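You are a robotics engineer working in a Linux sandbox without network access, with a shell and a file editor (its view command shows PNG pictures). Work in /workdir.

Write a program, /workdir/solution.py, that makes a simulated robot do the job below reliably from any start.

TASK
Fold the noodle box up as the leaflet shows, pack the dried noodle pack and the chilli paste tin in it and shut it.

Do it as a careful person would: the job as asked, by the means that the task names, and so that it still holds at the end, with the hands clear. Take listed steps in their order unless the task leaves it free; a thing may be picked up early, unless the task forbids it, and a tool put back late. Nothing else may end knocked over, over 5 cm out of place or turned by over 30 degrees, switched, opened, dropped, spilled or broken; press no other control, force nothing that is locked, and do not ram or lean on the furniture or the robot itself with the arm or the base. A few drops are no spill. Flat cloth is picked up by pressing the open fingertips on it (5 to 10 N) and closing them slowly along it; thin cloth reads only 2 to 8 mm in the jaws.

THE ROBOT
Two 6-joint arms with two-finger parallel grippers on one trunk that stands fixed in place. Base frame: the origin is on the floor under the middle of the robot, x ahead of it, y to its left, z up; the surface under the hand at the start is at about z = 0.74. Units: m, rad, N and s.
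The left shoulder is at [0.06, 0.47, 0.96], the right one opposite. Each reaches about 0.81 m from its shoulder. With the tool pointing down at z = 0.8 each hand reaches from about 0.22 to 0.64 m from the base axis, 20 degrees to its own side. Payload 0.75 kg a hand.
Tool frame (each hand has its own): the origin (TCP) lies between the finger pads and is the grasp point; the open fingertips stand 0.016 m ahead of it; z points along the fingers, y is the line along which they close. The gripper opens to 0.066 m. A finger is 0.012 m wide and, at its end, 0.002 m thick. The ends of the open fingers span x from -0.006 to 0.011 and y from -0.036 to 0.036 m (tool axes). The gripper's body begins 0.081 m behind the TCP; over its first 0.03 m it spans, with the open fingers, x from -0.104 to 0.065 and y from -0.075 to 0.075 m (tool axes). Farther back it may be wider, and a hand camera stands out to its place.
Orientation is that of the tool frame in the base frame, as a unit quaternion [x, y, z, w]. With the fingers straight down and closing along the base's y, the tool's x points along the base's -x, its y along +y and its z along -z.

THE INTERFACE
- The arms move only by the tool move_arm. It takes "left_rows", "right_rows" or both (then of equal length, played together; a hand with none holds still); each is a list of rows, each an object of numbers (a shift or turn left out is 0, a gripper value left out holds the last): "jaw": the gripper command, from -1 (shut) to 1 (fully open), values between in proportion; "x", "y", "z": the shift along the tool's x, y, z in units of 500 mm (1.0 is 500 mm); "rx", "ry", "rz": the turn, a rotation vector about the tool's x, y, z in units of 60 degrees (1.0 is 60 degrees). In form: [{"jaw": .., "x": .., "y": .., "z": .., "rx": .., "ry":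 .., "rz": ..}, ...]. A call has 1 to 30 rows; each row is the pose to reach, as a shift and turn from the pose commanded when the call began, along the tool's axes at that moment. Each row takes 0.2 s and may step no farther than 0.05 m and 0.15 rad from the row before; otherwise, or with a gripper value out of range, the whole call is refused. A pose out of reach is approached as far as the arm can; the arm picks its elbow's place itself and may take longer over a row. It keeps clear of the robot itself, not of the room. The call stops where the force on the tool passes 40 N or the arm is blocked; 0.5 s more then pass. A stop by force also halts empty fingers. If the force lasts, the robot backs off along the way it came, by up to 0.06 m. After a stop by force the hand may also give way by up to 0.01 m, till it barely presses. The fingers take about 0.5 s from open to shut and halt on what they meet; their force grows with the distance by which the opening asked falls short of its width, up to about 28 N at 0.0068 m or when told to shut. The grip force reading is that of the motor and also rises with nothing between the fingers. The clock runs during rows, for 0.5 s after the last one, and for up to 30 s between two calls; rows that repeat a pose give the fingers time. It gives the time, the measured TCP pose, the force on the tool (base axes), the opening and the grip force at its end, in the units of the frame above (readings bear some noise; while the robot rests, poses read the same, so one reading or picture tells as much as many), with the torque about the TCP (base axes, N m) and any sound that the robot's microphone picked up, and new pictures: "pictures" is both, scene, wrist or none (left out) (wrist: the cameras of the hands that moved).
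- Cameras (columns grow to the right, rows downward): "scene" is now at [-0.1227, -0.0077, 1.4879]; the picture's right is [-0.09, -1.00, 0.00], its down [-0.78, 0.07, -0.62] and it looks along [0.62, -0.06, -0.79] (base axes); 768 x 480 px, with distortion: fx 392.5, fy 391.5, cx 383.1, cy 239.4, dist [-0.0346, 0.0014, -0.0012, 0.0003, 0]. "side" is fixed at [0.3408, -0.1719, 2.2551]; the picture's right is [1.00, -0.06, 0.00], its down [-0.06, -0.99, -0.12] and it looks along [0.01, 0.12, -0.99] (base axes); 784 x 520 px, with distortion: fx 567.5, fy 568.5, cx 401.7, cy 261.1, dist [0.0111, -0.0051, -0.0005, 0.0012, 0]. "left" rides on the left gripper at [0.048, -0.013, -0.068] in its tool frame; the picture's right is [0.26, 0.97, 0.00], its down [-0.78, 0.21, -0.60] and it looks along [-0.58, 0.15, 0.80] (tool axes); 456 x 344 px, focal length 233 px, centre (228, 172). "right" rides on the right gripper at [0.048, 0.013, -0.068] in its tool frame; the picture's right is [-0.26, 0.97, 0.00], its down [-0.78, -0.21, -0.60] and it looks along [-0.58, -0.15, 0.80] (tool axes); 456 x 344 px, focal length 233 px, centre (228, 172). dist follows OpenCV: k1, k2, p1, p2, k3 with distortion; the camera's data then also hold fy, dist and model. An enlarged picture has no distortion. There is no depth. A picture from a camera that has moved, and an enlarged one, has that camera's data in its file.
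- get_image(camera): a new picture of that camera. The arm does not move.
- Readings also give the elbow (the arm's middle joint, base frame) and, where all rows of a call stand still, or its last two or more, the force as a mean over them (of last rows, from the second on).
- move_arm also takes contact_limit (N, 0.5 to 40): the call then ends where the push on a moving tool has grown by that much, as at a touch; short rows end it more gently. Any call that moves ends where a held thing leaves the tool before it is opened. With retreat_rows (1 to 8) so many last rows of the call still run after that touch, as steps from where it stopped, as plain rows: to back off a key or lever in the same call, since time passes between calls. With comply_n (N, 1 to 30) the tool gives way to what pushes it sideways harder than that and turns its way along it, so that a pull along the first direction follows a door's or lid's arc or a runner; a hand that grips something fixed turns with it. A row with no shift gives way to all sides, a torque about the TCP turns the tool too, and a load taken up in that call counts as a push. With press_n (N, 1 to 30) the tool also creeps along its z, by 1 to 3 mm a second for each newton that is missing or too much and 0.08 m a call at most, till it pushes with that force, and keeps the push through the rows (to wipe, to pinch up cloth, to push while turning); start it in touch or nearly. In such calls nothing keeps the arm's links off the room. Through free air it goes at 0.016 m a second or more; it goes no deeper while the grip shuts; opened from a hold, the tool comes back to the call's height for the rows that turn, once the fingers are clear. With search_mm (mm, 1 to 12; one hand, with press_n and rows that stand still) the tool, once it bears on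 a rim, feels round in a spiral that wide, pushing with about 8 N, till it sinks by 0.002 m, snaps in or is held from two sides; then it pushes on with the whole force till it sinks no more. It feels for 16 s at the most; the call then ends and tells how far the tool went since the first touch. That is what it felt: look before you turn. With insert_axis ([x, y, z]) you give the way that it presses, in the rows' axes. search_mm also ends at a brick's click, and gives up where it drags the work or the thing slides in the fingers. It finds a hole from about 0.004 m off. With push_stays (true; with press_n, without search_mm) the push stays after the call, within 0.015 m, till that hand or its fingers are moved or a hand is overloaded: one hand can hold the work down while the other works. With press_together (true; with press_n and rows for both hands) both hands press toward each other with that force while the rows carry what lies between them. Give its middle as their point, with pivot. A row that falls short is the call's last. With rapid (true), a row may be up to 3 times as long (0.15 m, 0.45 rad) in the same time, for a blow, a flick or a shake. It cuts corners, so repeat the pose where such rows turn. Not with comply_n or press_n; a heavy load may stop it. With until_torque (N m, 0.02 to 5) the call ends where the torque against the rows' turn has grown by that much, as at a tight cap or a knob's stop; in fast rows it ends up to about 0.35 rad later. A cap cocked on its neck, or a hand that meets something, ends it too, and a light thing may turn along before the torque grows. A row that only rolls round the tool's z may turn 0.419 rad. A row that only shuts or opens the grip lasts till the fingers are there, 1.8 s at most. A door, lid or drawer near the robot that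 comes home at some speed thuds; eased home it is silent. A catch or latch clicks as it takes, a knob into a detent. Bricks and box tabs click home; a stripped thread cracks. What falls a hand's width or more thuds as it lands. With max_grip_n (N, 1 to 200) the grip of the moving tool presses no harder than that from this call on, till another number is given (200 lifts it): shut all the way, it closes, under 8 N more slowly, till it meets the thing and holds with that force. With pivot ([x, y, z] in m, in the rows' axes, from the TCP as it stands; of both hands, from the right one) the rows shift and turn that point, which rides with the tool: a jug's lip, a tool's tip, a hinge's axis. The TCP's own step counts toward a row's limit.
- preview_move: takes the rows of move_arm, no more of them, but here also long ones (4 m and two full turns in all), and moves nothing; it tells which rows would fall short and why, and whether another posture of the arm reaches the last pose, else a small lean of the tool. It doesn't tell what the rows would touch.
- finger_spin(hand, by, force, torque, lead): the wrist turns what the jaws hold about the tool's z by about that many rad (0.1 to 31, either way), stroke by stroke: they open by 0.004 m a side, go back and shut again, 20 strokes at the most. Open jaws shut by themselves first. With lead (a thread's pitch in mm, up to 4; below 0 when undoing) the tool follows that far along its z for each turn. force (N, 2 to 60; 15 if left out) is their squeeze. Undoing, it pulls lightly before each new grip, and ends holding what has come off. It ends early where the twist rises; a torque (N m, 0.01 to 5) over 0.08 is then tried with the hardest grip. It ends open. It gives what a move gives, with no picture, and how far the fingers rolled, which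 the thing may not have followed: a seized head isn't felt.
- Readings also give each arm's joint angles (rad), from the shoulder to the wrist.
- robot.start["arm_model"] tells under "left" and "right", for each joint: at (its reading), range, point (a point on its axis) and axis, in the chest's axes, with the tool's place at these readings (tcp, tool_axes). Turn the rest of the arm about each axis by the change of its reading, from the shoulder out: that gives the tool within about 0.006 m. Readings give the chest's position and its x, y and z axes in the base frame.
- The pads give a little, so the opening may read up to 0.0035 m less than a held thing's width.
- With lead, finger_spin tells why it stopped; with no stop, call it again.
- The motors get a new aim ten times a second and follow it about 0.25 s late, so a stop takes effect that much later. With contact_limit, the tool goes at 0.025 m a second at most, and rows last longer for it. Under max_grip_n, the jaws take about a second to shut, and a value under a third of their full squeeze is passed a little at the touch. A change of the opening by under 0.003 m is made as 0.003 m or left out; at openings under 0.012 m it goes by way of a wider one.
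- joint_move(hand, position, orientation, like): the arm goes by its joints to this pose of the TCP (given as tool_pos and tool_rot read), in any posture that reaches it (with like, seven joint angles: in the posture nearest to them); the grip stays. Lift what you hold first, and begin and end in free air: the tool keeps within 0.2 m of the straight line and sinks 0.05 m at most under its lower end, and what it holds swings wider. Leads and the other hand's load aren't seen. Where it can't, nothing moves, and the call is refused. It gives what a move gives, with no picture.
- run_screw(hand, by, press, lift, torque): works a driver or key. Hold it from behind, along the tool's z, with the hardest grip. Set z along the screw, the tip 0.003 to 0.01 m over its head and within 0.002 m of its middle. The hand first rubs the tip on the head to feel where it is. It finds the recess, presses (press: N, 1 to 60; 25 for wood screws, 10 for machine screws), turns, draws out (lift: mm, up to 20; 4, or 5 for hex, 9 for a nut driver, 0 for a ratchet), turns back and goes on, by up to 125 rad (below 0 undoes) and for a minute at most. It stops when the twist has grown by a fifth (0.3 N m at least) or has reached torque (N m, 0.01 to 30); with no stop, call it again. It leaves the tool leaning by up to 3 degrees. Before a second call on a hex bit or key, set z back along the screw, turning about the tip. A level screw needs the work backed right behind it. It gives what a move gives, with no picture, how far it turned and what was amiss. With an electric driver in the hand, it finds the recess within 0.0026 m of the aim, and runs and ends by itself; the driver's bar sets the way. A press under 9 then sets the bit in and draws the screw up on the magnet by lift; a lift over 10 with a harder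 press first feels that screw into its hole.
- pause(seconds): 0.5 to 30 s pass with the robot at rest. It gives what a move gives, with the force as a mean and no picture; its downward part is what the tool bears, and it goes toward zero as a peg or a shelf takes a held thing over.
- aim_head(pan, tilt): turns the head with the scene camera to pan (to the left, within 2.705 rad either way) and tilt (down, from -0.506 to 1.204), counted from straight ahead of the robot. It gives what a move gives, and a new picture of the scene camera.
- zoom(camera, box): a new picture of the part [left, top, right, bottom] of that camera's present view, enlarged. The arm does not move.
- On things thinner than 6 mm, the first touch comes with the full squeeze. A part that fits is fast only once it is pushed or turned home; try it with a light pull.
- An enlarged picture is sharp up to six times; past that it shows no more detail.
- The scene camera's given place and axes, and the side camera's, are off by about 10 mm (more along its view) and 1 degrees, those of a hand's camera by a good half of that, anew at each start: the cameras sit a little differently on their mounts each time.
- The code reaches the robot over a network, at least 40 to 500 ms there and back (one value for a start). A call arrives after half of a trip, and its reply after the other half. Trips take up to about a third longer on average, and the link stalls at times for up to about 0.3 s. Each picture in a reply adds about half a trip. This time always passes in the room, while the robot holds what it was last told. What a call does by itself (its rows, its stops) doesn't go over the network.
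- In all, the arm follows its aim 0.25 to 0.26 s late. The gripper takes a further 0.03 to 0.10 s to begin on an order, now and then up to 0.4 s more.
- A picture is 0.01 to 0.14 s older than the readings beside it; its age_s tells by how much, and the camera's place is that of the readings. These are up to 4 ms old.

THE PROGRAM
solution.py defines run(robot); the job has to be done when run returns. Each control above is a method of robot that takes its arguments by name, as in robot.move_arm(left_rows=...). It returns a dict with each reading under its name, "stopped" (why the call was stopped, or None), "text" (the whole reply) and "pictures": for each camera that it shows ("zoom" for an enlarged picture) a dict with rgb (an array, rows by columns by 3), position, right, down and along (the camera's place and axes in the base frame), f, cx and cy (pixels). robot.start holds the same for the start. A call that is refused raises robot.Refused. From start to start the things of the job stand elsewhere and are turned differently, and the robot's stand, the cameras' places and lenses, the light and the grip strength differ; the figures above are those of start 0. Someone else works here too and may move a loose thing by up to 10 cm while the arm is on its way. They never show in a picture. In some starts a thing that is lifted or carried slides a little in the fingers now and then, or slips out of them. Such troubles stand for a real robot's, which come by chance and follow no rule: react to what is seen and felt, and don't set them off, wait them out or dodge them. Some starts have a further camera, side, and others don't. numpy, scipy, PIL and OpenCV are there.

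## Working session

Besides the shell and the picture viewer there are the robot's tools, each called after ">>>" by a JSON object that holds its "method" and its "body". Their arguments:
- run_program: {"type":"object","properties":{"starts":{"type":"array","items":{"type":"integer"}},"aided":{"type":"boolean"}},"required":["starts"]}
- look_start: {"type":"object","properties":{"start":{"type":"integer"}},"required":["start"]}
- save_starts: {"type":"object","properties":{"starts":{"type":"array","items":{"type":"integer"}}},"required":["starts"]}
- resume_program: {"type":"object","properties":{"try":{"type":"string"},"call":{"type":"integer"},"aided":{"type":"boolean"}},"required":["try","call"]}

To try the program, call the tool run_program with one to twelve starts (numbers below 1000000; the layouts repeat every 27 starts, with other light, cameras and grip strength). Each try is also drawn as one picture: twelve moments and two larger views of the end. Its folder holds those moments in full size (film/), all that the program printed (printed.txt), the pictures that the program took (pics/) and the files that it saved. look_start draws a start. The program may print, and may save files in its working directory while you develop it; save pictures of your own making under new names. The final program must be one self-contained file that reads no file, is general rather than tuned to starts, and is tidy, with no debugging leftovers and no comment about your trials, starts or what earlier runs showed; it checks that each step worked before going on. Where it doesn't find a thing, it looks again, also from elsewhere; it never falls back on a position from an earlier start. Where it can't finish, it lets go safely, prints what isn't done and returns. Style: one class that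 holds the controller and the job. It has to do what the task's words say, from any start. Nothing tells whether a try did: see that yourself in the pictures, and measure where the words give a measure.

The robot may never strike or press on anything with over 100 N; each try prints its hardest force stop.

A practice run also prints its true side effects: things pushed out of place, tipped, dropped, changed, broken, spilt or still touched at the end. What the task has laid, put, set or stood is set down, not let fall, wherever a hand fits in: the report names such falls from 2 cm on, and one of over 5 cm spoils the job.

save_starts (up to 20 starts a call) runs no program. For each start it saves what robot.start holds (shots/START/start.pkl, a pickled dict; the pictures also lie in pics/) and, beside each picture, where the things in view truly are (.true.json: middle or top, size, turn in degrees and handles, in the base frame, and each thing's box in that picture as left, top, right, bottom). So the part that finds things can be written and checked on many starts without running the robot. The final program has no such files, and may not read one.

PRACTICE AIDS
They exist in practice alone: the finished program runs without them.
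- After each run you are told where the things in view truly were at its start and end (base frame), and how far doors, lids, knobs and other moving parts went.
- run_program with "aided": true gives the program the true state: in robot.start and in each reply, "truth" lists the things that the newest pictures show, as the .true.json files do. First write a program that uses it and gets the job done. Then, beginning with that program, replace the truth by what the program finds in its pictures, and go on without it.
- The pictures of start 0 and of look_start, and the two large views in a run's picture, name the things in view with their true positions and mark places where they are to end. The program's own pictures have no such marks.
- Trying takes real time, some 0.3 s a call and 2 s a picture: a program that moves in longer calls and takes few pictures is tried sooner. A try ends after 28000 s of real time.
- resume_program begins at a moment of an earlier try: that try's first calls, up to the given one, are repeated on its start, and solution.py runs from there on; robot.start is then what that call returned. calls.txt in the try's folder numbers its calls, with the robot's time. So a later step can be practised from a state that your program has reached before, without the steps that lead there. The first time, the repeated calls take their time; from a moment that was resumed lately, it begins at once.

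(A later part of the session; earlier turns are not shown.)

View /workdir/tmp/sheet.jpg

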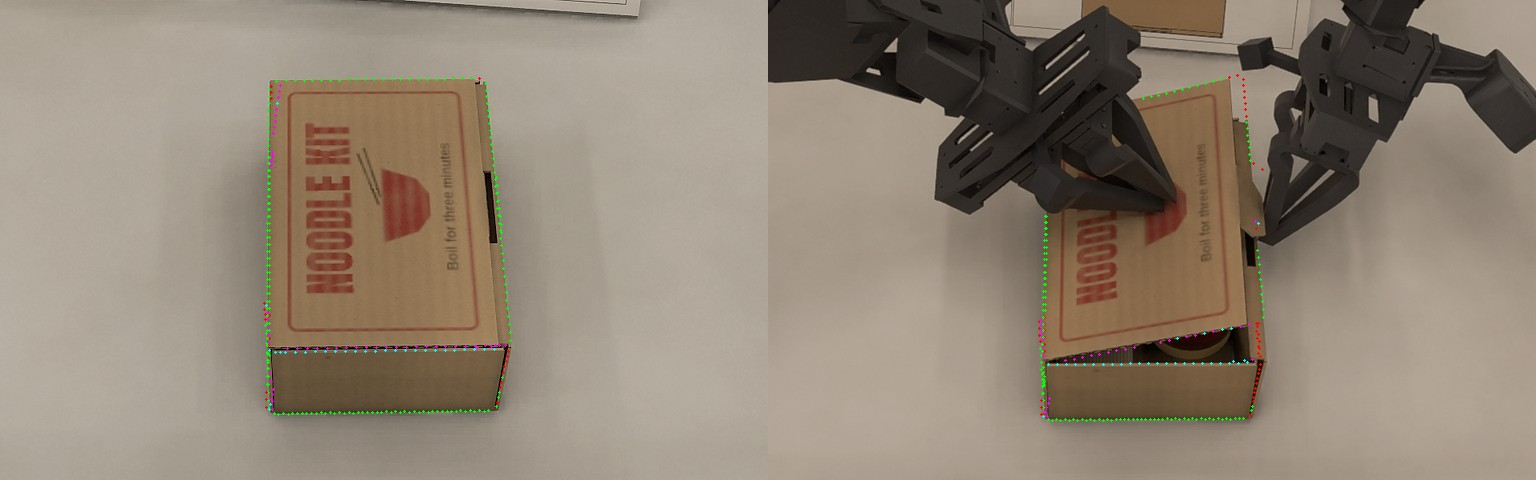

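```bash
cd /workdir; ls; wc -l src/*; cat tools/mk.sh; cat src/a_model.py src/b_view.py
```

```text
__pycache__
dev
pics
runs
shots
solution.py
src
start0
tmp
tools
  235 src/a_model.py
  184 src/b_view.py
  353 src/c_move.py
   79 src/d_track.py
  648 src/e_job.py
  104 src/z_dev.py
 1603 total
#!/bin/bash
# mk.sh final | mk.sh 'dict(options)' [state.pkl] [extra.py]
cd /workdir; cat src/a_model.py src/b_view.py src/c_move.py src/d_track.py src/e_job.py > tmp/job.py; cp tmp/job.py solution.py
if [ "$1" != final ]; then
  cat src/z_dev.py >> solution.py; echo "OPTIONS=$1" >> solution.py
  if [ -n "$2" ]; then echo "BLOB='$(base64 -w0 $2)'" >> solution.py; else echo "BLOB=None" >> solution.py; fi
  if [ -n "$3" ]; then cat $3 >> solution.py; fi
fi
python3 -m py_compile solution.py
"""Folds a flat noodle box with two arms, packs the noodles and the tin in it and shuts it."""
import re
from contextlib import suppress
from types import SimpleNamespace

import cv2
import numpy as np
from scipy.ndimage import map_coordinates
from scipy.optimize import least_squares
from scipy.spatial.transform import Rotation

DEG = np.pi / 180
MM = 0.001
UP = np.array([0.0, 0.0, 1.0])
TABLE_Z = 0.74
HANDS = ('left', 'right')
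SIDE = {'left': 1, 'right': -1}
OPEN = 66.0                                   # mm between the open fingers
LIFT_LEAD = 19.0                              # mm that the soft arm aims beyond a flap's edge

# ---------------------------------------------------------------- the arms
TIP = np.array([0.0025, 0.0, 0.016])          # fingertips in the tool frame
WRIST_TO_TIP = TIP + [0.0, 0.0, 0.1997]
UPPER_ARM, FOREARM = np.hypot(0.06, 0.3), 0.3
STIFFNESS = np.array([46.0, 260.0, 230.0, 12.0, 60.0, 10.0])        # N m / rad
FRICTION = np.array([1.4, 13.0, 8.0, 3.5, 4.0, 3.5]) * 1e-3         # rad of dead band
SAG = np.array([0.0, 0.040, 0.020, 0.06, 0.035, 0.0])               # rad per metre of lever
HAND_BODY = MM * np.array([(x, y, -92) for x in (-24, 24) for y in (-76, 76)] +
                          [(-104, -26, -110), (-104, 26, -110), (65, -25, -88), (65, 25, -88)])
STAND = (0.195, 0.845)                        # the robot's stand lies behind this x and below this z
# how far off the joints' zeros, the hand camera's mount and the shoulder's seat may be (rad, m)
ARM_SPREAD = np.r_[0.015, 0.012, 0.012, 0.04, 0.03, 0.03, [0.005] * 3, [0.009] * 3, 0.004, 0.004, 0.002, 0.007, 0.007, 0.001]
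HEAD_SPREAD = np.r_[[0.01] * 3, [0.02] * 3]


def rot(axis, angle):
    """Rotation matrix about a unit axis."""
    x, y, z = axis
    k = np.array([[0, -z, y], [z, 0, -x], [-y, x, 0]], float)
    return np.eye(3) + np.sin(angle) * k + (1 - np.cos(angle)) * k @ k


def rot_x(angle):
    return rot((1, 0, 0), angle)


def rot_y(angle):
    return rot((0, 1, 0), angle)


def rot_z(angle):
    return rot((0, 0, 1), angle)


def from_vector(vector):
    angle = np.linalg.norm(vector)
    return rot(np.asarray(vector) / angle, angle) if angle > 1e-12 else np.eye(3)


def to_vector(matrix):
    return Rotation.from_matrix(matrix).as_rotvec()


def unit(vector):
    vector = np.asarray(vector, float)
    return vector / np.linalg.norm(vector, axis=-1, keepdims=True)


def shifted(origin, axes, error):
    """A pose moved by the first three numbers of error and turned by the last three."""
    return origin + error[:3], from_vector(error[3:]) @ axes


def wrap(angle):
    return (angle + np.pi) % (2 * np.pi) - np.pi


def attitude(heading, tilt, spin):
    """Tool pointing down, leant by tilt so that it points toward heading; its -x faces spin (degrees)."""
    across = (np.sin(heading * DEG), -np.cos(heading * DEG), 0)
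    return rot(across, tilt * DEG) @ rot_z(spin * DEG) @ np.diag([-1.0, 1.0, -1.0])


def shoulder(hand):
    return np.array([0.06, 0.47 * SIDE[hand], 0.96])


def forward(hand, q):
    """Fingertip position, tool axes and position Jacobian at these joint angles."""
    m = -SIDE[hand]
    waist = rot_z(m * q[0])
    upper = waist @ rot_y(q[1])
    elbow = shoulder(hand) + upper @ [0.06, 0, 0.3]
    fore = upper @ rot_y(q[2] - np.pi / 2)
    wrist = elbow + fore[:, 0] * FOREARM
    rolled = fore @ rot_x(m * q[3])
    bent = rolled @ rot_y(q[4])
    axes = bent @ rot_x(m * q[5]) @ rot_y(np.pi / 2)
    tip = wrist + axes @ WRIST_TO_TIP
    joints = np.array([m * UP, waist[:, 1], waist[:, 1], m * fore[:, 0], rolled[:, 1], m * bent[:, 0]])
    points = np.array([shoulder(hand), shoulder(hand), elbow, wrist, wrist, wrist])
    return tip, axes, np.cross(joints, tip - points).T


def inverse(hand, tip, axes):
    """Joint angles (elbow up, wrist bent down) for a fingertip pose, and the stretch of the arm."""
    m = -SIDE[hand]
    d = tip - axes @ WRIST_TO_TIP - shoulder(hand)
    out, stretch = np.hypot(d[0], d[1]), np.linalg.norm(d)
    heading = np.arctan2(d[1], d[0])
    cosine = (UPPER_ARM ** 2 + stretch ** 2 - FOREARM ** 2) / (2 * UPPER_ARM * stretch)
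    rise = np.arctan2(d[2], out) + np.arccos(np.clip(cosine, -1, 1))
    lean = np.arctan2(0.3, 0.06) - rise
    pitch = -np.arctan2(d[2] - UPPER_ARM * np.sin(rise), out - UPPER_ARM * np.cos(rise))
    w = (rot_z(heading) @ rot_y(pitch)).T @ axes @ rot_y(-np.pi / 2)
    return np.array([m * heading, lean, pitch - lean + np.pi / 2, m * np.arctan2(w[1, 0], -w[2, 0]),
                     np.arccos(np.clip(w[0, 0], -1, 1)), m * np.arctan2(w[0, 1], w[0, 2])]), stretch


def true_pose(hand, q, error):
    """Where the fingertips of an arm with these errors are when its joints read q."""
    tip, axes, _ = forward(hand, q + error[:6])
    seat, lean = shifted(shoulder(hand), np.eye(3), error[12:])
    return seat + lean @ (tip - shoulder(hand)), lean @ axes


def joints_for(hand, tip, axes, error):
    """What the joints of an arm with these errors read when its fingertips are at this pose."""
    seat, lean = shifted(shoulder(hand), np.eye(3), error[12:])
    return inverse(hand, shoulder(hand) + (tip - seat) @ lean, lean.T @ axes)[0] - error[:6]


# ---------------------------------------------------------------- the blank (mm; x across, y toward the lid)
def mirrored(half):
    return half + [(-x, y) for x, y in half[::-1]]


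def flipped(outline):
    return [(-x, y) for x, y in outline[::-1]]


SIDE_WALL = [(91, -58.8), (153, -58.8), (153, 58.8), (91, 58.8)]
FRONT_EAR = [(93.5, -114), (141.5, -114), (151.5, -94.5), (151.5, -58.8), (93.5, -58.8)]
BACK_EAR = [(97.5, 58.8), (151, 58.8), (147, 94.5), (120.5, 94.5)]
# name: parent, a point of the crease, the crease's axis, outline (anticlockwise)
PANELS = {
    'floor': (None, None, None, mirrored([(91, -61.2), (91, 61.2)])),
    'side+': ('floor', (91, 0), (0, -1, 0), SIDE_WALL),
    'side-': ('floor', (-91, 0), (0, 1, 0), flipped(SIDE_WALL)),
    'front ear+': ('side+', (0, -58.8), (-1, 0, 0), FRONT_EAR),
    'front ear-': ('side-', (0, -58.8), (-1, 0, 0), flipped(FRONT_EAR)),
    'back ear+': ('side+', (0, 58.8), (1, 0, 0), BACK_EAR),
    'back ear-': ('side-', (0, 58.8), (1, 0, 0), flipped(BACK_EAR)),
    'front': ('floor', (0, -61.2), (-1, 0, 0), mirrored([(91, -123.3), (91, -61.2)])),
    'top': ('front', (0, -123.3), (-1, 0, 0), mirrored([(89, -131.2), (89, -123.3)])),
    'inner': ('top', (0, -131.2), (-1, 0, 0), mirrored([(85.5, -191.7), (89, -131.2)])),
    'back': ('floor', (0, 61.2), (1, 0, 0), mirrored([(91, 61.2), (91, 125.4)])),
    'lid': ('back', (0, 125.4), (1, 0, 0), mirrored([(91, 125.4), (91, 242.5)])),
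    'tongue': ('lid', (0, 242.5), (1, 0, 0), mirrored([(22, 242.5), (22, 256.5), (14, 268.3)])),
}
OUTLINE = mirrored([(33, -191.7), (34, -194), (66, -194), (67, -191.7), (85.5, -191.7), (89, -131.2), (89, -123.3),
                    (91, -123.3), (91, -114), (141.5, -114), (151.5, -94.5), (151.5, -58.8), (153, -58.8), (153, 58.8),
                    (151, 58.8), (147, 94.5), (120.5, 94.5), (97.5, 58.8), (91, 58.8), (91, 242.5), (22, 242.5),
                    (22, 256.5), (14, 268.3)])
SLOTS = [[(x0, y0), (x0, y1), (x1, y1), (x1, y0)]
         for x0, x1, y0, y1 in ((32, 69, -55.7, -51.7), (-69, -32, -55.7, -51.7), (-25, 25, -130, -124.7))]
LOCKED = {'side+': 89, 'side-': 89, 'front ear+': 91, 'front ear-': 91, 'front': 89, 'top': 87, 'inner': 94}
CARD = 2 * MM
RIM = 65.0                                    # height of the folded walls
SIDES_ASIDE, PACKING_ASIDE = 80, 25           # how far toward the front hand the box lies for these steps


def panel(kind, side):
    return kind + ('+' if side > 0 else '-')


def edge_samples(outlines, spacing=5):
    """Points (m) along the edges of outlines, and the normals that point away from the card."""
    points, normals = [], []
    for outline in outlines:
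        corners = np.array(outline, float)
        for a, b in zip(corners, np.roll(corners, -1, axis=0)):
            length = np.linalg.norm(b - a)
            if length > 10:
                along = (b - a) / length
                for s in np.linspace(3, length - 3, max(2, int(length / spacing))):
                    points.append([*(a + along * s) * MM, 0])
                    normals.append([along[1], -along[0], 0])
    return np.array(points), np.array(normals)


def inside(corners, points):
    """Which points lie in a convex polygon."""
    sides, offsets = np.roll(corners, -1, axis=0) - corners, points[:, None] - corners
    cross = sides[:, 0] * offsets[..., 1] - sides[:, 1] * offsets[..., 0]
    return (cross > 0).all(1) | (cross < 0).all(1)


FLAT_POINTS, FLAT_NORMALS = edge_samples([OUTLINE] + SLOTS)
EDGE_POINTS, EDGE_NORMALS = edge_samples([outline for *_, outline in PANELS.values()])
EDGE_PANEL = np.repeat(range(len(PANELS)), [len(edge_samples([outline])[0]) for *_, outline in PANELS.values()])
EDGE_IS_CUT = ~np.any([inside(np.array(outline, float), (EDGE_POINTS / MM + EDGE_NORMALS)[:, :2])
                       for *_, outline in PANELS.values()], axis=0)


def panel_frames(folds):
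    """The turn and shift (mm, box frame) of each panel when its creases stand at these angles (degrees)."""
    frames = {'floor': (np.eye(3), np.zeros(3))}
    for name, (parent, crease, axis, _) in PANELS.items():
        if parent:
            turn, hinge = rot(axis, folds[name] * DEG), np.array([*crease, 1.0])
            frames[name] = frames[parent][0] @ turn, frames[parent][0] @ (hinge - turn @ hinge) + frames[parent][1]
    return frames


def edge_points(poses, offset=0.0):
    """The points along the edges of panels at these poses, moved by an offset in each panel's own axes."""
    axes, origins = (np.array(part)[EDGE_PANEL] for part in zip(*poses.values()))
    return np.einsum('nij,nj->ni', axes, EDGE_POINTS + offset + CARD / 2 * UP) + origins


def corners_of(name, axes, origin):
    """The corners of a panel at this pose."""
    return np.array([[x * MM, y * MM, CARD / 2] for x, y in PANELS[name][3]]) @ axes.T + origin


# ---------------------------------------------------------------- the goods (mm)
# colour: the channel that stands out, the one it beats and by how much; patch: that coloured part, and its depth;
# turns: the headings that it may be gripped by; place and headings: how it lies in the box;
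# entry: how far behind and above its place it comes down, clear of the walls, before it is slid up to one
PACK = SimpleNamespace(name='dried noodle pack', size=(145, 46, 19), colour=(1, 0, 0.10), patch=(84, 46, 19),
                       turns=(0, 180), place=(0, 32), headings=(0, 180), entry=(-7, 8))
TIN = SimpleNamespace(name='chilli paste tin', size=(54, 54, 17), colour=(0, 1, 0.24), patch=(54, 54, 5),
                      turns=range(0, 360, 15), place=(24, -28), headings=(90, 270), entry=(14, 32))
GRIP_HEIGHT = 6.0


# ---------------------------------------------------------------- pictures
EDGE_BIAS = 0.33                              # pixels by which the card's colour ends short of its edge


def warmth_of(colours):
    """How much redder than blue the colours are: high on card, low on the table."""
    return (colours[..., 0] - colours[..., 2]) / (colours.sum(-1) + 20)


def layers_of(rgb):
    """A picture smoothed, its warmth, its log brightness and where the robot's own dark parts hide things."""
    image = cv2.GaussianBlur(rgb.astype(np.float32), (0, 0), 0.8)
    value, warmth = image.max(-1), warmth_of(image)
    dark = ((value < 0.5 * np.percentile(value, 85)) & (warmth < 0.14)).astype(np.uint8)
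    return dict(image=image, warmth=warmth, light=np.log(image.sum(-1) + 20),
                hidden=cv2.dilate(cv2.morphologyEx(dark, cv2.MORPH_OPEN, np.ones((3, 3))), np.ones((7, 7))))


def make_view(picture):
    """A picture with its lens and its camera's place."""
    u, _, v = np.linalg.svd(np.array([picture['right'], picture['down'], picture['along']], float).T)
    return SimpleNamespace(**layers_of(picture['rgb']), hand=None,
                           origin=np.array(picture['position'], float), axes=u @ v, dist=picture.get('dist'),
                           focal=np.array([picture['f'], picture.get('fy', picture['f'])]),
                           centre=np.array([picture['cx'], picture['cy']]) - 0.5)


def project(view, points, place=None):
    """The pixels of points, seen from the view's own place or from another (origin, axes)."""
    origin, axes = place or (view.origin, view.axes)
    d = (points - origin) @ axes
    xy = d[..., :2] / np.maximum(d[..., 2:], 1e-3)
    if view.dist is not None:
        k1, k2, p1, p2, k3 = view.dist
        x, y = xy[..., 0], xy[..., 1]
        r2 = np.minimum(x * x + y * y, 3.0)
        gain = 1 + r2 * (k1 + r2 * (k2 + r2 * k3))
        xy = np.stack([x * gain + 2 * p1 * x * y + p2 * (r2 + 2 * x * x),
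                       y * gain + p1 * (r2 + 2 * y * y) + 2 * p2 * x * y], -1)
    return xy * view.focal + view.centre


def sample(image, pixels, outside=0.0, order=1):
    return map_coordinates(image, [pixels[..., 1], pixels[..., 0]], order=order, cval=outside)


def plan_of(view, z, step, area=(0.1, 0.85, -0.75, 0.75)):
    """The picture laid onto a level plane: the colour and the place of each cell."""
    x, y = np.meshgrid(np.arange(area[0], area[1], step), np.arange(area[2], area[3], step), indexing='ij')
    places = np.stack([x, y, np.full_like(x, z)], -1)
    pixels = project(view, places).astype(np.float32)
    return cv2.remap(view.image, pixels[..., 0], pixels[..., 1], cv2.INTER_LINEAR), places


def table_colour(view):
    """The colour of the bare table: the median of the less warm half of what is lit in the middle of it."""
    colours = plan_of(view, TABLE_Z, 0.01, (0.3, 0.6, -0.55, 0.55))[0].reshape(-1, 3)
    colours = colours[colours.max(1) > 0.6 * np.percentile(colours.max(1), 80)]
    return np.median(colours[warmth_of(colours) <= np.median(warmth_of(colours))], axis=0)


def search_card(view, shapes):
    """Matches shapes (for each turn, polygons on the table) to the card-coloured area; returns the best place and match."""
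    step = 0.005
    colours, places = plan_of(view, TABLE_Z, step)
    value, table = colours.max(-1), table_colour(view)
    evidence = np.clip((warmth_of(colours) - warmth_of(table) - 0.07) / 0.04, -1, 1) * (value > 0.5 * table.max())
    best = (None, -1.0)
    for yaw, polygons in shapes.items():
        shape = np.zeros((131, 131), np.uint8)
        for corners in polygons:
            cv2.fillPoly(shape, [np.round((corners[:, ::-1] / step + 65) * 16).astype(np.int32)], 1, shift=4)
        kernel = 2.0 * shape - cv2.dilate(shape, np.ones((11, 11)))
        match = cv2.filter2D(evidence.astype(np.float32), -1, kernel / np.abs(kernel).sum(),
                             borderType=cv2.BORDER_CONSTANT)
        cell = np.unravel_index(match.argmax(), match.shape)
        if match[cell] > best[1]:
            best = (np.array([*places[cell][:2], yaw]), match[cell])
    return best


def turn_onto_flat(view, place, white):
    """The camera's place, turned so that the flat blank covers the card colour in its picture best."""
    evidence = np.clip((view.warmth - warmth_of(white) - 0.07) / 0.04, -1, 1) * (1 - view.hidden)
    points, normals = edge_samples([OUTLINE], 12)
    offsets = np.array([-12, -4, 4, 12]) * MM
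    points = points + offsets[:, None, None] * normals
    turn = np.zeros(3)
    for step in (2.5 * DEG, 0.8 * DEG):
        turns = turn + step * np.mgrid[-3:4, -3:4, -3:4].reshape(3, -1).T
        scores = [-np.sign(offsets) @ sample(evidence, project(view, points, (place[0], from_vector(t) @ place[1]))).sum(1)
                  for t in turns]
        turn = turns[np.argmax(scores)]
    return place[0], from_vector(turn) @ place[1]


def find_rims(view, pixels, normal, radius):
    """Where the card's colour ends within radius of each pixel, along its outward normal, and whether it does."""
    shifts = np.arange(-radius, radius + 0.1, 0.25)
    line = pixels[:, None] + shifts[:, None] * normal[:, None]
    fall = sample(view.warmth, line - 0.7 * normal[:, None]) - sample(view.warmth, line + 0.7 * normal[:, None])
    fall[sample(view.hidden, line, 1, 0) > 0] = 0
    return pixels + (shifts[fall.argmax(1)] + EDGE_BIAS)[:, None] * normal, fall.max(1) > 0.015


def sight_flat(view, place, reach):
    """Measures a camera's place over the flat blank (in its frame) from edges that lie within reach pixels.

    Returns the place and a matrix that weighs deviations from it, or None."""
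    facing = ((place[0] - FLAT_POINTS) * FLAT_NORMALS).sum(1) > 0
    points, along = FLAT_POINTS + np.outer(~facing, UP) * CARD, np.cross(UP, FLAT_NORMALS)
    error = np.zeros(6)
    for radius in np.maximum(reach * np.array([1, 0.7, 0.45, 0.25, 0.0]), 3):
        pixels = project(view, points, shifted(*place, error))
        tangent = project(view, points + along * MM, shifted(*place, error)) - pixels
        normal = unit(np.stack([-tangent[:, 1], tangent[:, 0]], 1) + 1e-9)
        found, good = find_rims(view, pixels, normal, radius)
        if good.sum() < 60:
            return None

        def misses(e):
            return ((project(view, points[good], shifted(*place, e)) - found[good]) * normal[good]).sum(1)

        fit = least_squares(lambda e: np.r_[misses(e), e[:3] / 0.005, e[3:] / 0.05], error, loss='cauchy',
                            f_scale=max(radius / 5, 0.7), max_nfev=15)
        error = fit.x
    if np.mean(np.abs(misses(error)) < 1.5) < 0.75:
        return None
    doubt = 0.3 * np.linalg.inv(fit.jac.T @ fit.jac) + np.diag(np.repeat([0.0004, 0.0012], 3) ** 2)
    return shifted(*place, error), np.linalg.inv(np.linalg.cholesky(doubt))


def card_edges(view, poses):
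    """The edges that panels at these poses show in a view. Rims are those with no card behind them."""
    points = edge_points(poses)
    pixels = project(view, points)
    along, out, thick = (project(view, edge_points(poses, way * MM)) - pixels
                         for way in (np.cross(UP, EDGE_NORMALS), EDGE_NORMALS, UP))
    normal = unit(np.stack([-along[:, 1], along[:, 0]], 1) + 1e-9)
    normal *= np.sign((normal * out).sum(1, keepdims=True))
    scale = view.focal[0] * MM / np.linalg.norm(points.mean(0) - view.origin)
    seen, rim = sample(view.hidden, pixels, 1, 0) == 0, np.ones(len(points), bool)
    for name, (turn, origin) in poses.items():
        corners = project(view, corners_of(name, turn, origin))
        depth = CARD / 2 - (points - origin) @ turn[:, 2]
        seen &= ~(inside(corners, pixels) & (depth * np.sign((view.origin - origin) @ turn[:, 2]) > CARD / 4))
        rim &= ~(inside(corners, pixels + 0.7 * scale * normal) | inside(corners, pixels + 4 * scale * normal))
    spread = np.abs((normal * thick).sum(1, keepdims=True)) * normal * rim[:, None]
    return SimpleNamespace(pixels=pixels + spread, normal=normal, scale=scale, rim=seen & rim,
                           ridge=seen & ~rim & EDGE_IS_CUT, length=np.linalg.norm(along, axis=1) / scale)


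def edge_evidence(view, edges):
    """How well each edge shows: rims as an end of the card's colour, cut edges over card as a bright line."""
    def across(layer, distance):
        return sample(layer, edges.pixels + distance * edges.normal)

    fall = across(view.warmth, -1.3) - across(view.warmth, 0.7)
    ridge = across(view.light, 0) - (across(view.light, -2.5 * edges.scale) + across(view.light, 2.5 * edges.scale)) / 2
    return edges.length * (edges.rim * (np.tanh(np.maximum(fall, 0) / 0.06) - 0.5) +
                           edges.ridge * (np.tanh(np.maximum(ridge, 0) / 0.1) - 0.3))


def spot_item(view, item, z, area, white):
    """Finds the item's coloured patch on a level plane; returns its (x, y, turn) and its sides in mm, or None."""
    step = max(MM, (area[1] - area[0]) / 300)
    colours, places = plan_of(view, z, step, area)
    colours = colours * white.mean() / white
    strong, weak, margin = item.colour
    lead = (colours[..., strong] - colours[..., weak]) / (colours.sum(-1) + 20)
    mask = ((lead > margin) & (colours[..., strong] > 0.9 * colours[..., 2])).astype(np.uint8)
    mask = cv2.morphologyEx(mask, cv2.MORPH_CLOSE, np.ones((3, 3)))
    found = []
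    for contour in cv2.findContours(mask, cv2.RETR_EXTERNAL, cv2.CHAIN_APPROX_NONE)[0]:
        points = places[contour[:, 0, 1], contour[:, 0, 0], :2] / MM
        middle, sides, turn = cv2.minAreaRect(points.astype(np.float32))
        turn, sides = turn + 90 * (sides[1] > sides[0]), np.sort(sides)[::-1] + step / MM
        ratio = sides / item.patch[:2]
        filled = cv2.contourArea(contour) * (step / MM) ** 2 / sides.prod()
        if ratio.min() > 0.35 and ratio.max() < 1.6 and filled > 0.45:
            found.append((np.abs(np.log(ratio)).sum(), np.array([middle[0] * MM, middle[1] * MM, turn * DEG]), sides))
    return min(found, key=lambda f: f[0])[1:] if found else None
```

```bash
cd /workdir; cat src/c_move.py
```

```text
class NoodleBoxJob:
    """The controller and the job. A step that goes wrong raises RuntimeError and is tried again."""

    def __init__(self, robot):
        self.robot = robot
        self.reading = robot.start
        self.arm_error = {h: np.zeros(len(ARM_SPREAD)) for h in HANDS}
        self.head_error = np.zeros(6)
        self.scene = self.white = self.found_at = None
        self.aim, self.sent, self.slack, self.push = {}, {}, {}, {}
        self.jaw = {h: 1.0 for h in HANDS}
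        for hand in HANDS:
            self.take_over(hand)
        self.box = np.zeros(3)
        self.folds = {name: 0.0 for name in PANELS if name != 'floor'}
        self.mirror = 1
        self.front_hand, self.back_hand = HANDS
        self.clicks = 0

    # ------------------------------------------------------------ moving
    def read_pose(self, hand):
        axes = Rotation.from_quat(self.reading[hand + '_tool_rot']).as_matrix()
        return np.array(self.reading[hand + '_tool_pos']) + axes @ TIP, axes

    def joints(self, hand):
        return inverse(hand, *self.read_pose(hand))[0]

    def pose(self, hand):
        """Where the fingertips truly are."""
        return true_pose(hand, self.joints(hand), self.arm_error[hand])

    def opening(self, hand):
        return self.reading[hand + '_grip_width'] / MM

    def slacken(self, hand):
        """Aims at where the hand is, so that its joints rest in their friction and press on nothing."""
        self.aim[hand], self.slack[hand], self.push[hand] = self.pose(hand), np.zeros(6), np.zeros(3)

    def take_over(self, hand):
        """Starts from where the hand is; at rest the robot holds it there against its weight."""
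        self.slacken(hand)
        self.sent[hand] = self.command_for(hand, *self.aim[hand], np.zeros(3))

    def call(self, control, **arguments):
        try:
            reply = getattr(self.robot, control)(**arguments)
        except self.robot.Refused as refusal:
            for hand in HANDS:
                self.take_over(hand)
            raise RuntimeError(f'the robot refused {control}: {refusal}') from refusal
        if 'left_tool_pos' in reply:
            self.reading = reply
        self.clicks += sum(line.count('click') for line in re.findall(r'heard:.*', reply['text']))
        return reply

    def command_for(self, hand, tip, axes, push, ease=1.0):
        """The pose to command so that the soft, rubbing arm comes to this pose and pushes with this force.

        With ease below 1 a joint takes up only that share of its dead band in one row."""
        q = inverse(hand, tip, axes)[0]
        jacobian = forward(hand, q)[2]
        moved = 10 * (q - inverse(hand, *self.aim[hand])[0]) + 2 * jacobian.T @ (push - self.push[hand]) / STIFFNESS
        moved = np.clip(moved, -2 * ease * FRICTION, 2 * ease * FRICTION)
        self.slack[hand] = np.clip(self.slack[hand] + moved, -FRICTION, FRICTION)
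        self.aim[hand], self.push[hand] = (tip, axes), push
        lead = self.slack[hand] + SAG * jacobian[2] + jacobian.T @ push / STIFFNESS
        return forward(hand, joints_for(hand, tip, axes, self.arm_error[hand]) + lead)[:2]

    def steps_along(self, hand, way, step=0.03, turn=0.11):
        """Splits waypoints (dicts of at, axes, gap, push, rows, ease) into steps of one row each."""
        (tip, axes), push, steps = self.aim[hand], self.push[hand], []
        for point in way:
            to_tip, to_axes = np.array(point.get('at', tip), float), point.get('axes', axes)
            to_push = np.array(point.get('push', push), float)
            roll = inverse(hand, to_tip, to_axes)[0][5] - inverse(hand, tip, axes)[0][5]
            roll *= -SIDE[hand] * (abs(roll) > 1.5)          # a long roll goes the way that the wrist allows
            swing = to_vector(axes.T @ to_axes @ rot_z(-roll))
            count = int(np.ceil(max(np.linalg.norm(to_tip - tip) / step, np.linalg.norm(swing + roll * UP) / turn,
                                    point.get('rows', 1)) - 1e-6))
            for s in np.arange(1, count + 1) / count:
                steps.append((point.get('gap'), tip + (to_tip - tip) * s, axes @ from_vector(swing * s) @ rot_z(roll * s),
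                              push + (to_push - push) * s, point.get('ease', 1.0)))
            tip, axes, push = to_tip, to_axes, to_push
        return steps

    def move(self, ways, carrying=False, **options):
        """Plays waypoints for one or both hands.

        Card that shifts between the fingers may end a call as a lost load would; the move then goes on."""
        steps = {h: self.steps_along(h, way) for h, way in ways.items()}
        goals = []
        for i in range(max(len(own) for own in steps.values())):
            goals.append({})
            for hand, own in steps.items():
                gap, *pose = own[min(i, len(own) - 1)]
                self.jaw[hand] = self.jaw[hand] if gap is None else min(2 * gap / OPEN - 1, 1.0)
                goals[-1][hand] = (*self.command_for(hand, *pose), self.jaw[hand])
        for _ in range(5):
            why, goals = self.play(goals, options)
            if not why:
                return
            if carrying or 'left the tool' not in why:
                break
            idle = {h: (*self.sent[h], self.jaw[h]) for h in HANDS if h not in goals[0]}
            goals = [{**idle, **goal} for goal in [goals[0]] + goals]
            for hand in HANDS:
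                q = self.joints(hand)
                self.sent[hand] = forward(hand, q + SAG * forward(hand, q)[2][2])[:2]
        for hand in HANDS:
            self.take_over(hand)
        raise RuntimeError('a move was stopped: ' + str(self.reading['stopped']))

    def play(self, goals, options):
        """Sends commanded poses as rows that keep to the step limits; returns why it stopped, and the poses left."""
        poses, last = [], self.sent
        for goal in goals:
            swing = {h: to_vector(last[h][1].T @ goal[h][1]) for h in goal}
            parts = int(np.ceil(max(max(np.linalg.norm(goal[h][0] - last[h][0]) / 0.046,
                                        np.linalg.norm(swing[h]) / 0.145, 1) for h in goal)))
            poses += [{h: (last[h][0] + (goal[h][0] - last[h][0]) * s, last[h][1] @ from_vector(swing[h] * s), goal[h][2])
                       for h in goal} for s in np.arange(1, parts + 1) / parts]
            last = goal
        for first in range(0, len(poses), 30):
            rows = {h + '_rows': self.rows_for(h, [pose[h] for pose in poses[first:first + 30]]) for h in poses[0]}
            reply = self.call('move_arm', **rows, **options)
            if reply['stopped']:
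                row = re.search(r'stopped in row (\d+)', reply['text'])
                return reply['text'], poses[min(first + (int(row[1]) - 1 if row else 29), len(poses) - 1):]
        return None, []

    def rows_for(self, hand, poses):
        start, start_axes = self.sent[hand]
        rows = []
        for tip, axes, jaw in poses:
            shift = start_axes.T @ ((tip - axes @ TIP) - (start - start_axes @ TIP)) / 0.5
            turn = to_vector(start_axes.T @ axes) / (60 * DEG)
            rows.append(dict(zip(('x', 'y', 'z', 'rx', 'ry', 'rz', 'jaw'), map(float, (*shift, *turn, jaw)))))
        self.sent[hand] = poses[-1][:2]
        return rows

    def jump(self, hand, tip, axes):
        """Goes to a pose in free air by the joints, which also fixes the arm's posture and commanded pose."""
        tip, axes = self.sent[hand] = self.command_for(hand, tip, axes, np.zeros(3))
        like = np.insert(inverse(hand, tip, axes)[0], 2, 0.0)
        self.call('joint_move', hand=hand, position=(tip - axes @ TIP).tolist(),
                  orientation=Rotation.from_matrix(axes).as_quat().tolist(), like=like.tolist())

    @staticmethod
    def rest_pose(hand):
        return np.array([0.33, 0.42 * SIDE[hand], 1.0]), attitude(0, 0, -10 * SIDE[hand])

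    def rise(self, hand, height):
        """A waypoint straight above the hand's aim, at least height mm over the table."""
        tip = self.aim[hand][0]
        return dict(at=[tip[0], tip[1], max(tip[2], TABLE_Z + height * MM)], push=[0, 0, 0])

    def rest(self, *hands):
        """Takes hands that are clear of the card out of the head camera's way."""
        ways = {h: [dict(zip(('at', 'axes'), self.rest_pose(h)), push=[0, 0, 0])] for h in hands
                if np.linalg.norm(self.aim[h][0] - self.rest_pose(h)[0]) > 0.02}
        if ways:
            self.move(ways)

    def let_up(self, *hands):
        """Eases fingertips off what they press on and lifts them."""
        self.move({h: [dict(at=self.pose(h)[0], push=[0, 0, -1], rows=3),
                       dict(at=self.pose(h)[0] + 0.01 * UP, push=[0, 0, 0], rows=2),
                       dict(at=self.pose(h)[0] + 0.1 * UP)] for h in hands})

    def withdraw(self):
        """Lets go of whatever the hands hold or press on, and takes them away upward and outward."""
        for hand in sorted(HANDS, key=lambda h: np.linalg.norm(self.push[h])):
            tip, axes = self.pose(hand)
            if np.linalg.norm(tip - self.rest_pose(hand)[0]) > 0.03:
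                back = tip - 0.04 * axes[:, 2]
                self.move({hand: [dict(at=tip, axes=axes, push=[0, 0, 0], gap=self.opening(hand) + 10, rows=4),
                                  dict(at=back, rows=4)]}, max_grip_n=200)
                self.move({hand: [self.rise(hand, 130)]})
                self.jump(hand, *self.rest_pose(hand))

    @staticmethod
    def within_reach(hand, tip, axes, reach=0.572):
        """An attitude leant outward as far as need be for the arm to reach this point without straightening."""
        across = unit(np.cross(tip - shoulder(hand), UP))
        for lean in np.arange(0, 40) * DEG:
            if inverse(hand, tip, rot(across, lean) @ axes)[1] < reach:
                break
        return rot(across, lean) @ axes

    @staticmethod
    def strain(hand, tip, axes):
        """How awkward a pose is for the arm: infinite where it is out of range or meets the robot's stand."""
        q, stretch = inverse(hand, tip, axes)
        body = tip + HAND_BODY @ axes.T
        if (stretch > 0.578 or not 0.2 < q[4] < 2.1 or abs(q[5]) > 2.9
                or np.any((body[:, 0] < STAND[0]) & (body[:, 2] < STAND[1]))
                or np.linalg.norm((body - shoulder(hand))[:, :2], axis=1).min() < 0.1):
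            return np.inf
        return 0.1 * q[5] ** 2 + 0.3 * q[3] ** 2 + 2 * max(0.6 - q[4], 0) + 50 * max(stretch - 0.565, 0)

    # ------------------------------------------------------------ the box's frame
    def frame(self, box=None):
        """The box's axes; its x is mirrored where need be, so that it points toward the robot."""
        return rot_z((self.box if box is None else box)[2]) * [self.mirror, 1, 1]

    def at(self, x, y, z=0.0, box=None):
        """A point given in mm in the box's frame (z from the table), in the base frame."""
        box = self.box if box is None else box
        return np.array([box[0], box[1], TABLE_Z]) + self.frame(box) @ np.array([x, y, z]) * MM

    def local(self, point):
        return (point - self.at(0, 0)) @ self.frame() / MM

    def tool(self, spin, toward_x=0.0, toward_y=0.0):
        """A tool attitude in the box's frame: pointing down, leant toward x and y, its -x facing spin (degrees)."""
        roll, pitch = rot_y(-toward_x * DEG), rot_x(toward_y * DEG)
        lean = pitch @ roll if abs(np.sin(spin * DEG)) < 0.7 else roll @ pitch
        return self.frame() @ lean @ attitude(0, 0, spin) * [1, self.mirror, 1]

    def finger_offset(self, axes, gap, toward):
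        """From the middle of the fingertips to the lowest pad corner of the finger that lies toward (x, y)."""
        side = np.sign(axes[:, 1] @ self.frame() @ [*toward, 0])
        return axes @ [np.clip(-axes[2, 0] * 10, -1, 1) * 5.5, side * gap / 2, 0] * MM

    def finger(self, point, axes, gap=OPEN, toward=(0, 0), push=(0, 0, 0), **more):
        """A waypoint for one finger at a point of the box's frame, the jaws gap mm apart."""
        return dict(at=self.at(*point) - self.finger_offset(axes, gap, toward), axes=axes, gap=gap,
                    push=self.frame() @ push, **more)

    def finger_place(self, hand, gap=OPEN, toward=(0, 0)):
        tip, axes = self.pose(hand)
        return self.local(tip + self.finger_offset(axes, gap, toward))

    # ------------------------------------------------------------ the cameras
    def head_view(self, picture):
        view = make_view(picture)
        view.told = view.origin, view.axes
        view.origin, view.axes = self.camera_place(view)
        return view

    def look_round(self):
        self.scene = self.head_view(self.call('get_image', camera='scene')['pictures']['scene'])
        return self.scene

    def look_at(self, points, margin):
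        """An enlarged picture by the head's camera of these points and a margin (m) round them."""
        size = np.array(self.scene.image.shape[1::-1])
        pixels = project(self.scene, np.atleast_2d(points))
        spare = margin / np.linalg.norm(np.mean(np.atleast_2d(points), 0) - self.scene.origin) * self.scene.focal[0]
        half = np.clip(((np.ptp(pixels, axis=0) / 2 + spare) / size).max(), 1 / 12, 1 / 2) * size
        middle = np.clip((pixels.min(0) + pixels.max(0)) / 2, half, size - half)
        box = [int(v) for v in (*(middle - half), *(middle + half))]
        return self.head_view(self.call('zoom', camera='scene', box=box)['pictures']['zoom'])

    def hand_view(self, hand):
        view = make_view(self.call('get_image', camera=hand)['pictures'][hand])
        tip, axes = self.read_pose(hand)
        view.hand, view.joints = hand, self.joints(hand)
        view.told = axes.T @ (view.origin - tip), axes.T @ view.axes
        view.origin, view.axes = self.camera_place(view)
        return view

    def camera_place(self, view):
        """Where the camera of a view truly was."""
        if not view.hand:
            return shifted(*view.told, self.head_error)
        tip, axes = true_pose(view.hand, view.joints, self.arm_error[view.hand])
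        origin, own_axes = shifted(*view.told, self.arm_error[view.hand][6:12])
        return tip + axes @ origin, axes @ own_axes

    # ------------------------------------------------------------ calibrating on the flat blank
    def over_blank(self, origin, axes):
        """A pose in the frame of the flat blank."""
        return (origin - self.at(0, 0)) @ rot_z(self.box[2]), rot_z(-self.box[2]) @ axes

    def fit_calibration(self, views, rough):
        """Fits the blank's place and the errors of arms and cameras to the views; returns those that agree with it."""
        sights, start = [], self.box
        for view in views:
            place = self.over_blank(*self.camera_place(view))
            sight = sight_flat(view, turn_onto_flat(view, place, self.white), 16) if rough else sight_flat(view, place, 6)
            sights += [(view, *sight)] if sight else []

        def misses(scaled):
            self.box, self.head_error = start + scaled[:3] * [0.03, 0.03, 0.1], scaled[3:9] * HEAD_SPREAD
            self.arm_error = dict(zip(HANDS, scaled[9:].reshape(2, -1) * ARM_SPREAD))
            out = [scaled]
            for view, (seen_origin, seen_axes), weight in sights:
                origin, axes = self.over_blank(*self.camera_place(view))
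                miss = weight @ np.r_[origin - seen_origin, to_vector(axes @ seen_axes.T)]
                out.append(miss / (1 + miss @ miss / 30) ** 0.3)
            return np.concatenate(out)

        best = least_squares(misses, np.zeros(9 + 2 * len(ARM_SPREAD)), max_nfev=15).x
        sizes = np.linalg.norm(misses(best)[len(best):].reshape(-1, 6), axis=1)
        self.sizes = sizes
        return [view for (view, *_), size in zip(sights, sizes) if size < 5]

    def viewpoints(self, hand, count):
        """Poses over the blank that differ much in every joint, from which the hand's camera sees much of it."""
        view, random, found = self.hand_view(hand), np.random.default_rng(0), []
        outline = FLAT_POINTS[::4] @ rot_z(self.box[2]).T + self.at(0, 0)
        for _ in range(4000):
            tip = random.uniform([0.28, -0.05, 0.11], [0.5, 0.3, 0.2]) * [1, SIDE[hand], 1] + [0, self.box[1], TABLE_Z]
            axes = attitude(*random.uniform([0, 0, 0], [360, 45, 360]))
            x, y = project(view, outline, (tip + axes @ view.told[0], axes @ view.told[1])).T / view.centre[:, None] - 1
            seen = np.mean((abs(x) < 0.95) & (abs(y) < 0.95) & ((y < -0.35) | (abs(x) < 0.3)))
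            q, body = inverse(hand, tip, axes)[0], tip + HAND_BODY @ axes.T
            if seen > 0.35 and self.strain(hand, tip, axes) < 2 and q[4] > 0.35 and body[:, 0].max() < 0.57:
                found.append((q, tip, axes))
        if len(found) < count:
            raise RuntimeError('the blank lies out of reach')
        joints = np.array([q for q, _, _ in found])
        joints, chosen = joints / joints.std(0), [0]
        while len(chosen) < count:
            chosen.append(np.linalg.norm(joints[:, None] - joints[chosen], axis=2).min(1).argmax())
        return [found[i][1:] for i in sorted(chosen, key=lambda i: joints[i, 5])]

    def find_blank(self):
        """Looks for the flat blank, straight ahead first, then to either side."""
        for pan, tilt in ((0, 0.95), (0.4, 0.9), (-0.4, 0.9), (0, 0.7)):
            self.scene = self.head_view(self.call('aim_head', pan=pan, tilt=tilt)['pictures']['scene'])
            if self.search_box(180) > 0.45:
                self.white = table_colour(self.scene)
                return
        raise RuntimeError('the flat blank is nowhere to be seen')

    def calibrate(self):
        """Finds the blank, and from its edges in all three cameras where the hands and cameras truly are."""
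        for hand in HANDS:
            self.jump(hand, *self.rest_pose(hand))
        self.find_blank()
        outline = np.array([self.at(*corner) for corner in OUTLINE])
        views = [self.look_at(outline, 0.03)]
        for hand in HANDS:
            for pose in self.viewpoints(hand, 12):
                self.jump(hand, *pose)
                self.call('pause', seconds=0.5)
                views.append(self.hand_view(hand))
            self.jump(hand, *self.rest_pose(hand))
        views.append(self.look_at(outline, 0.03))
        self.fit_calibration(views, rough=True)
        agreed = [view.hand for view in self.fit_calibration(views, rough=False)]
        if agreed.count(None) < 2 or min(agreed.count(h) for h in HANDS) < 9:
            raise RuntimeError('the views of the blank do not agree')
        for hand in HANDS:
            self.aim[hand] = self.pose(hand)
        self.look_round()
        self.mirror = 1 if np.cos(self.box[2]) < 0 else -1
        self.front_hand, self.back_hand = HANDS[::self.mirror]
        self.found_at = self.box[0]
```

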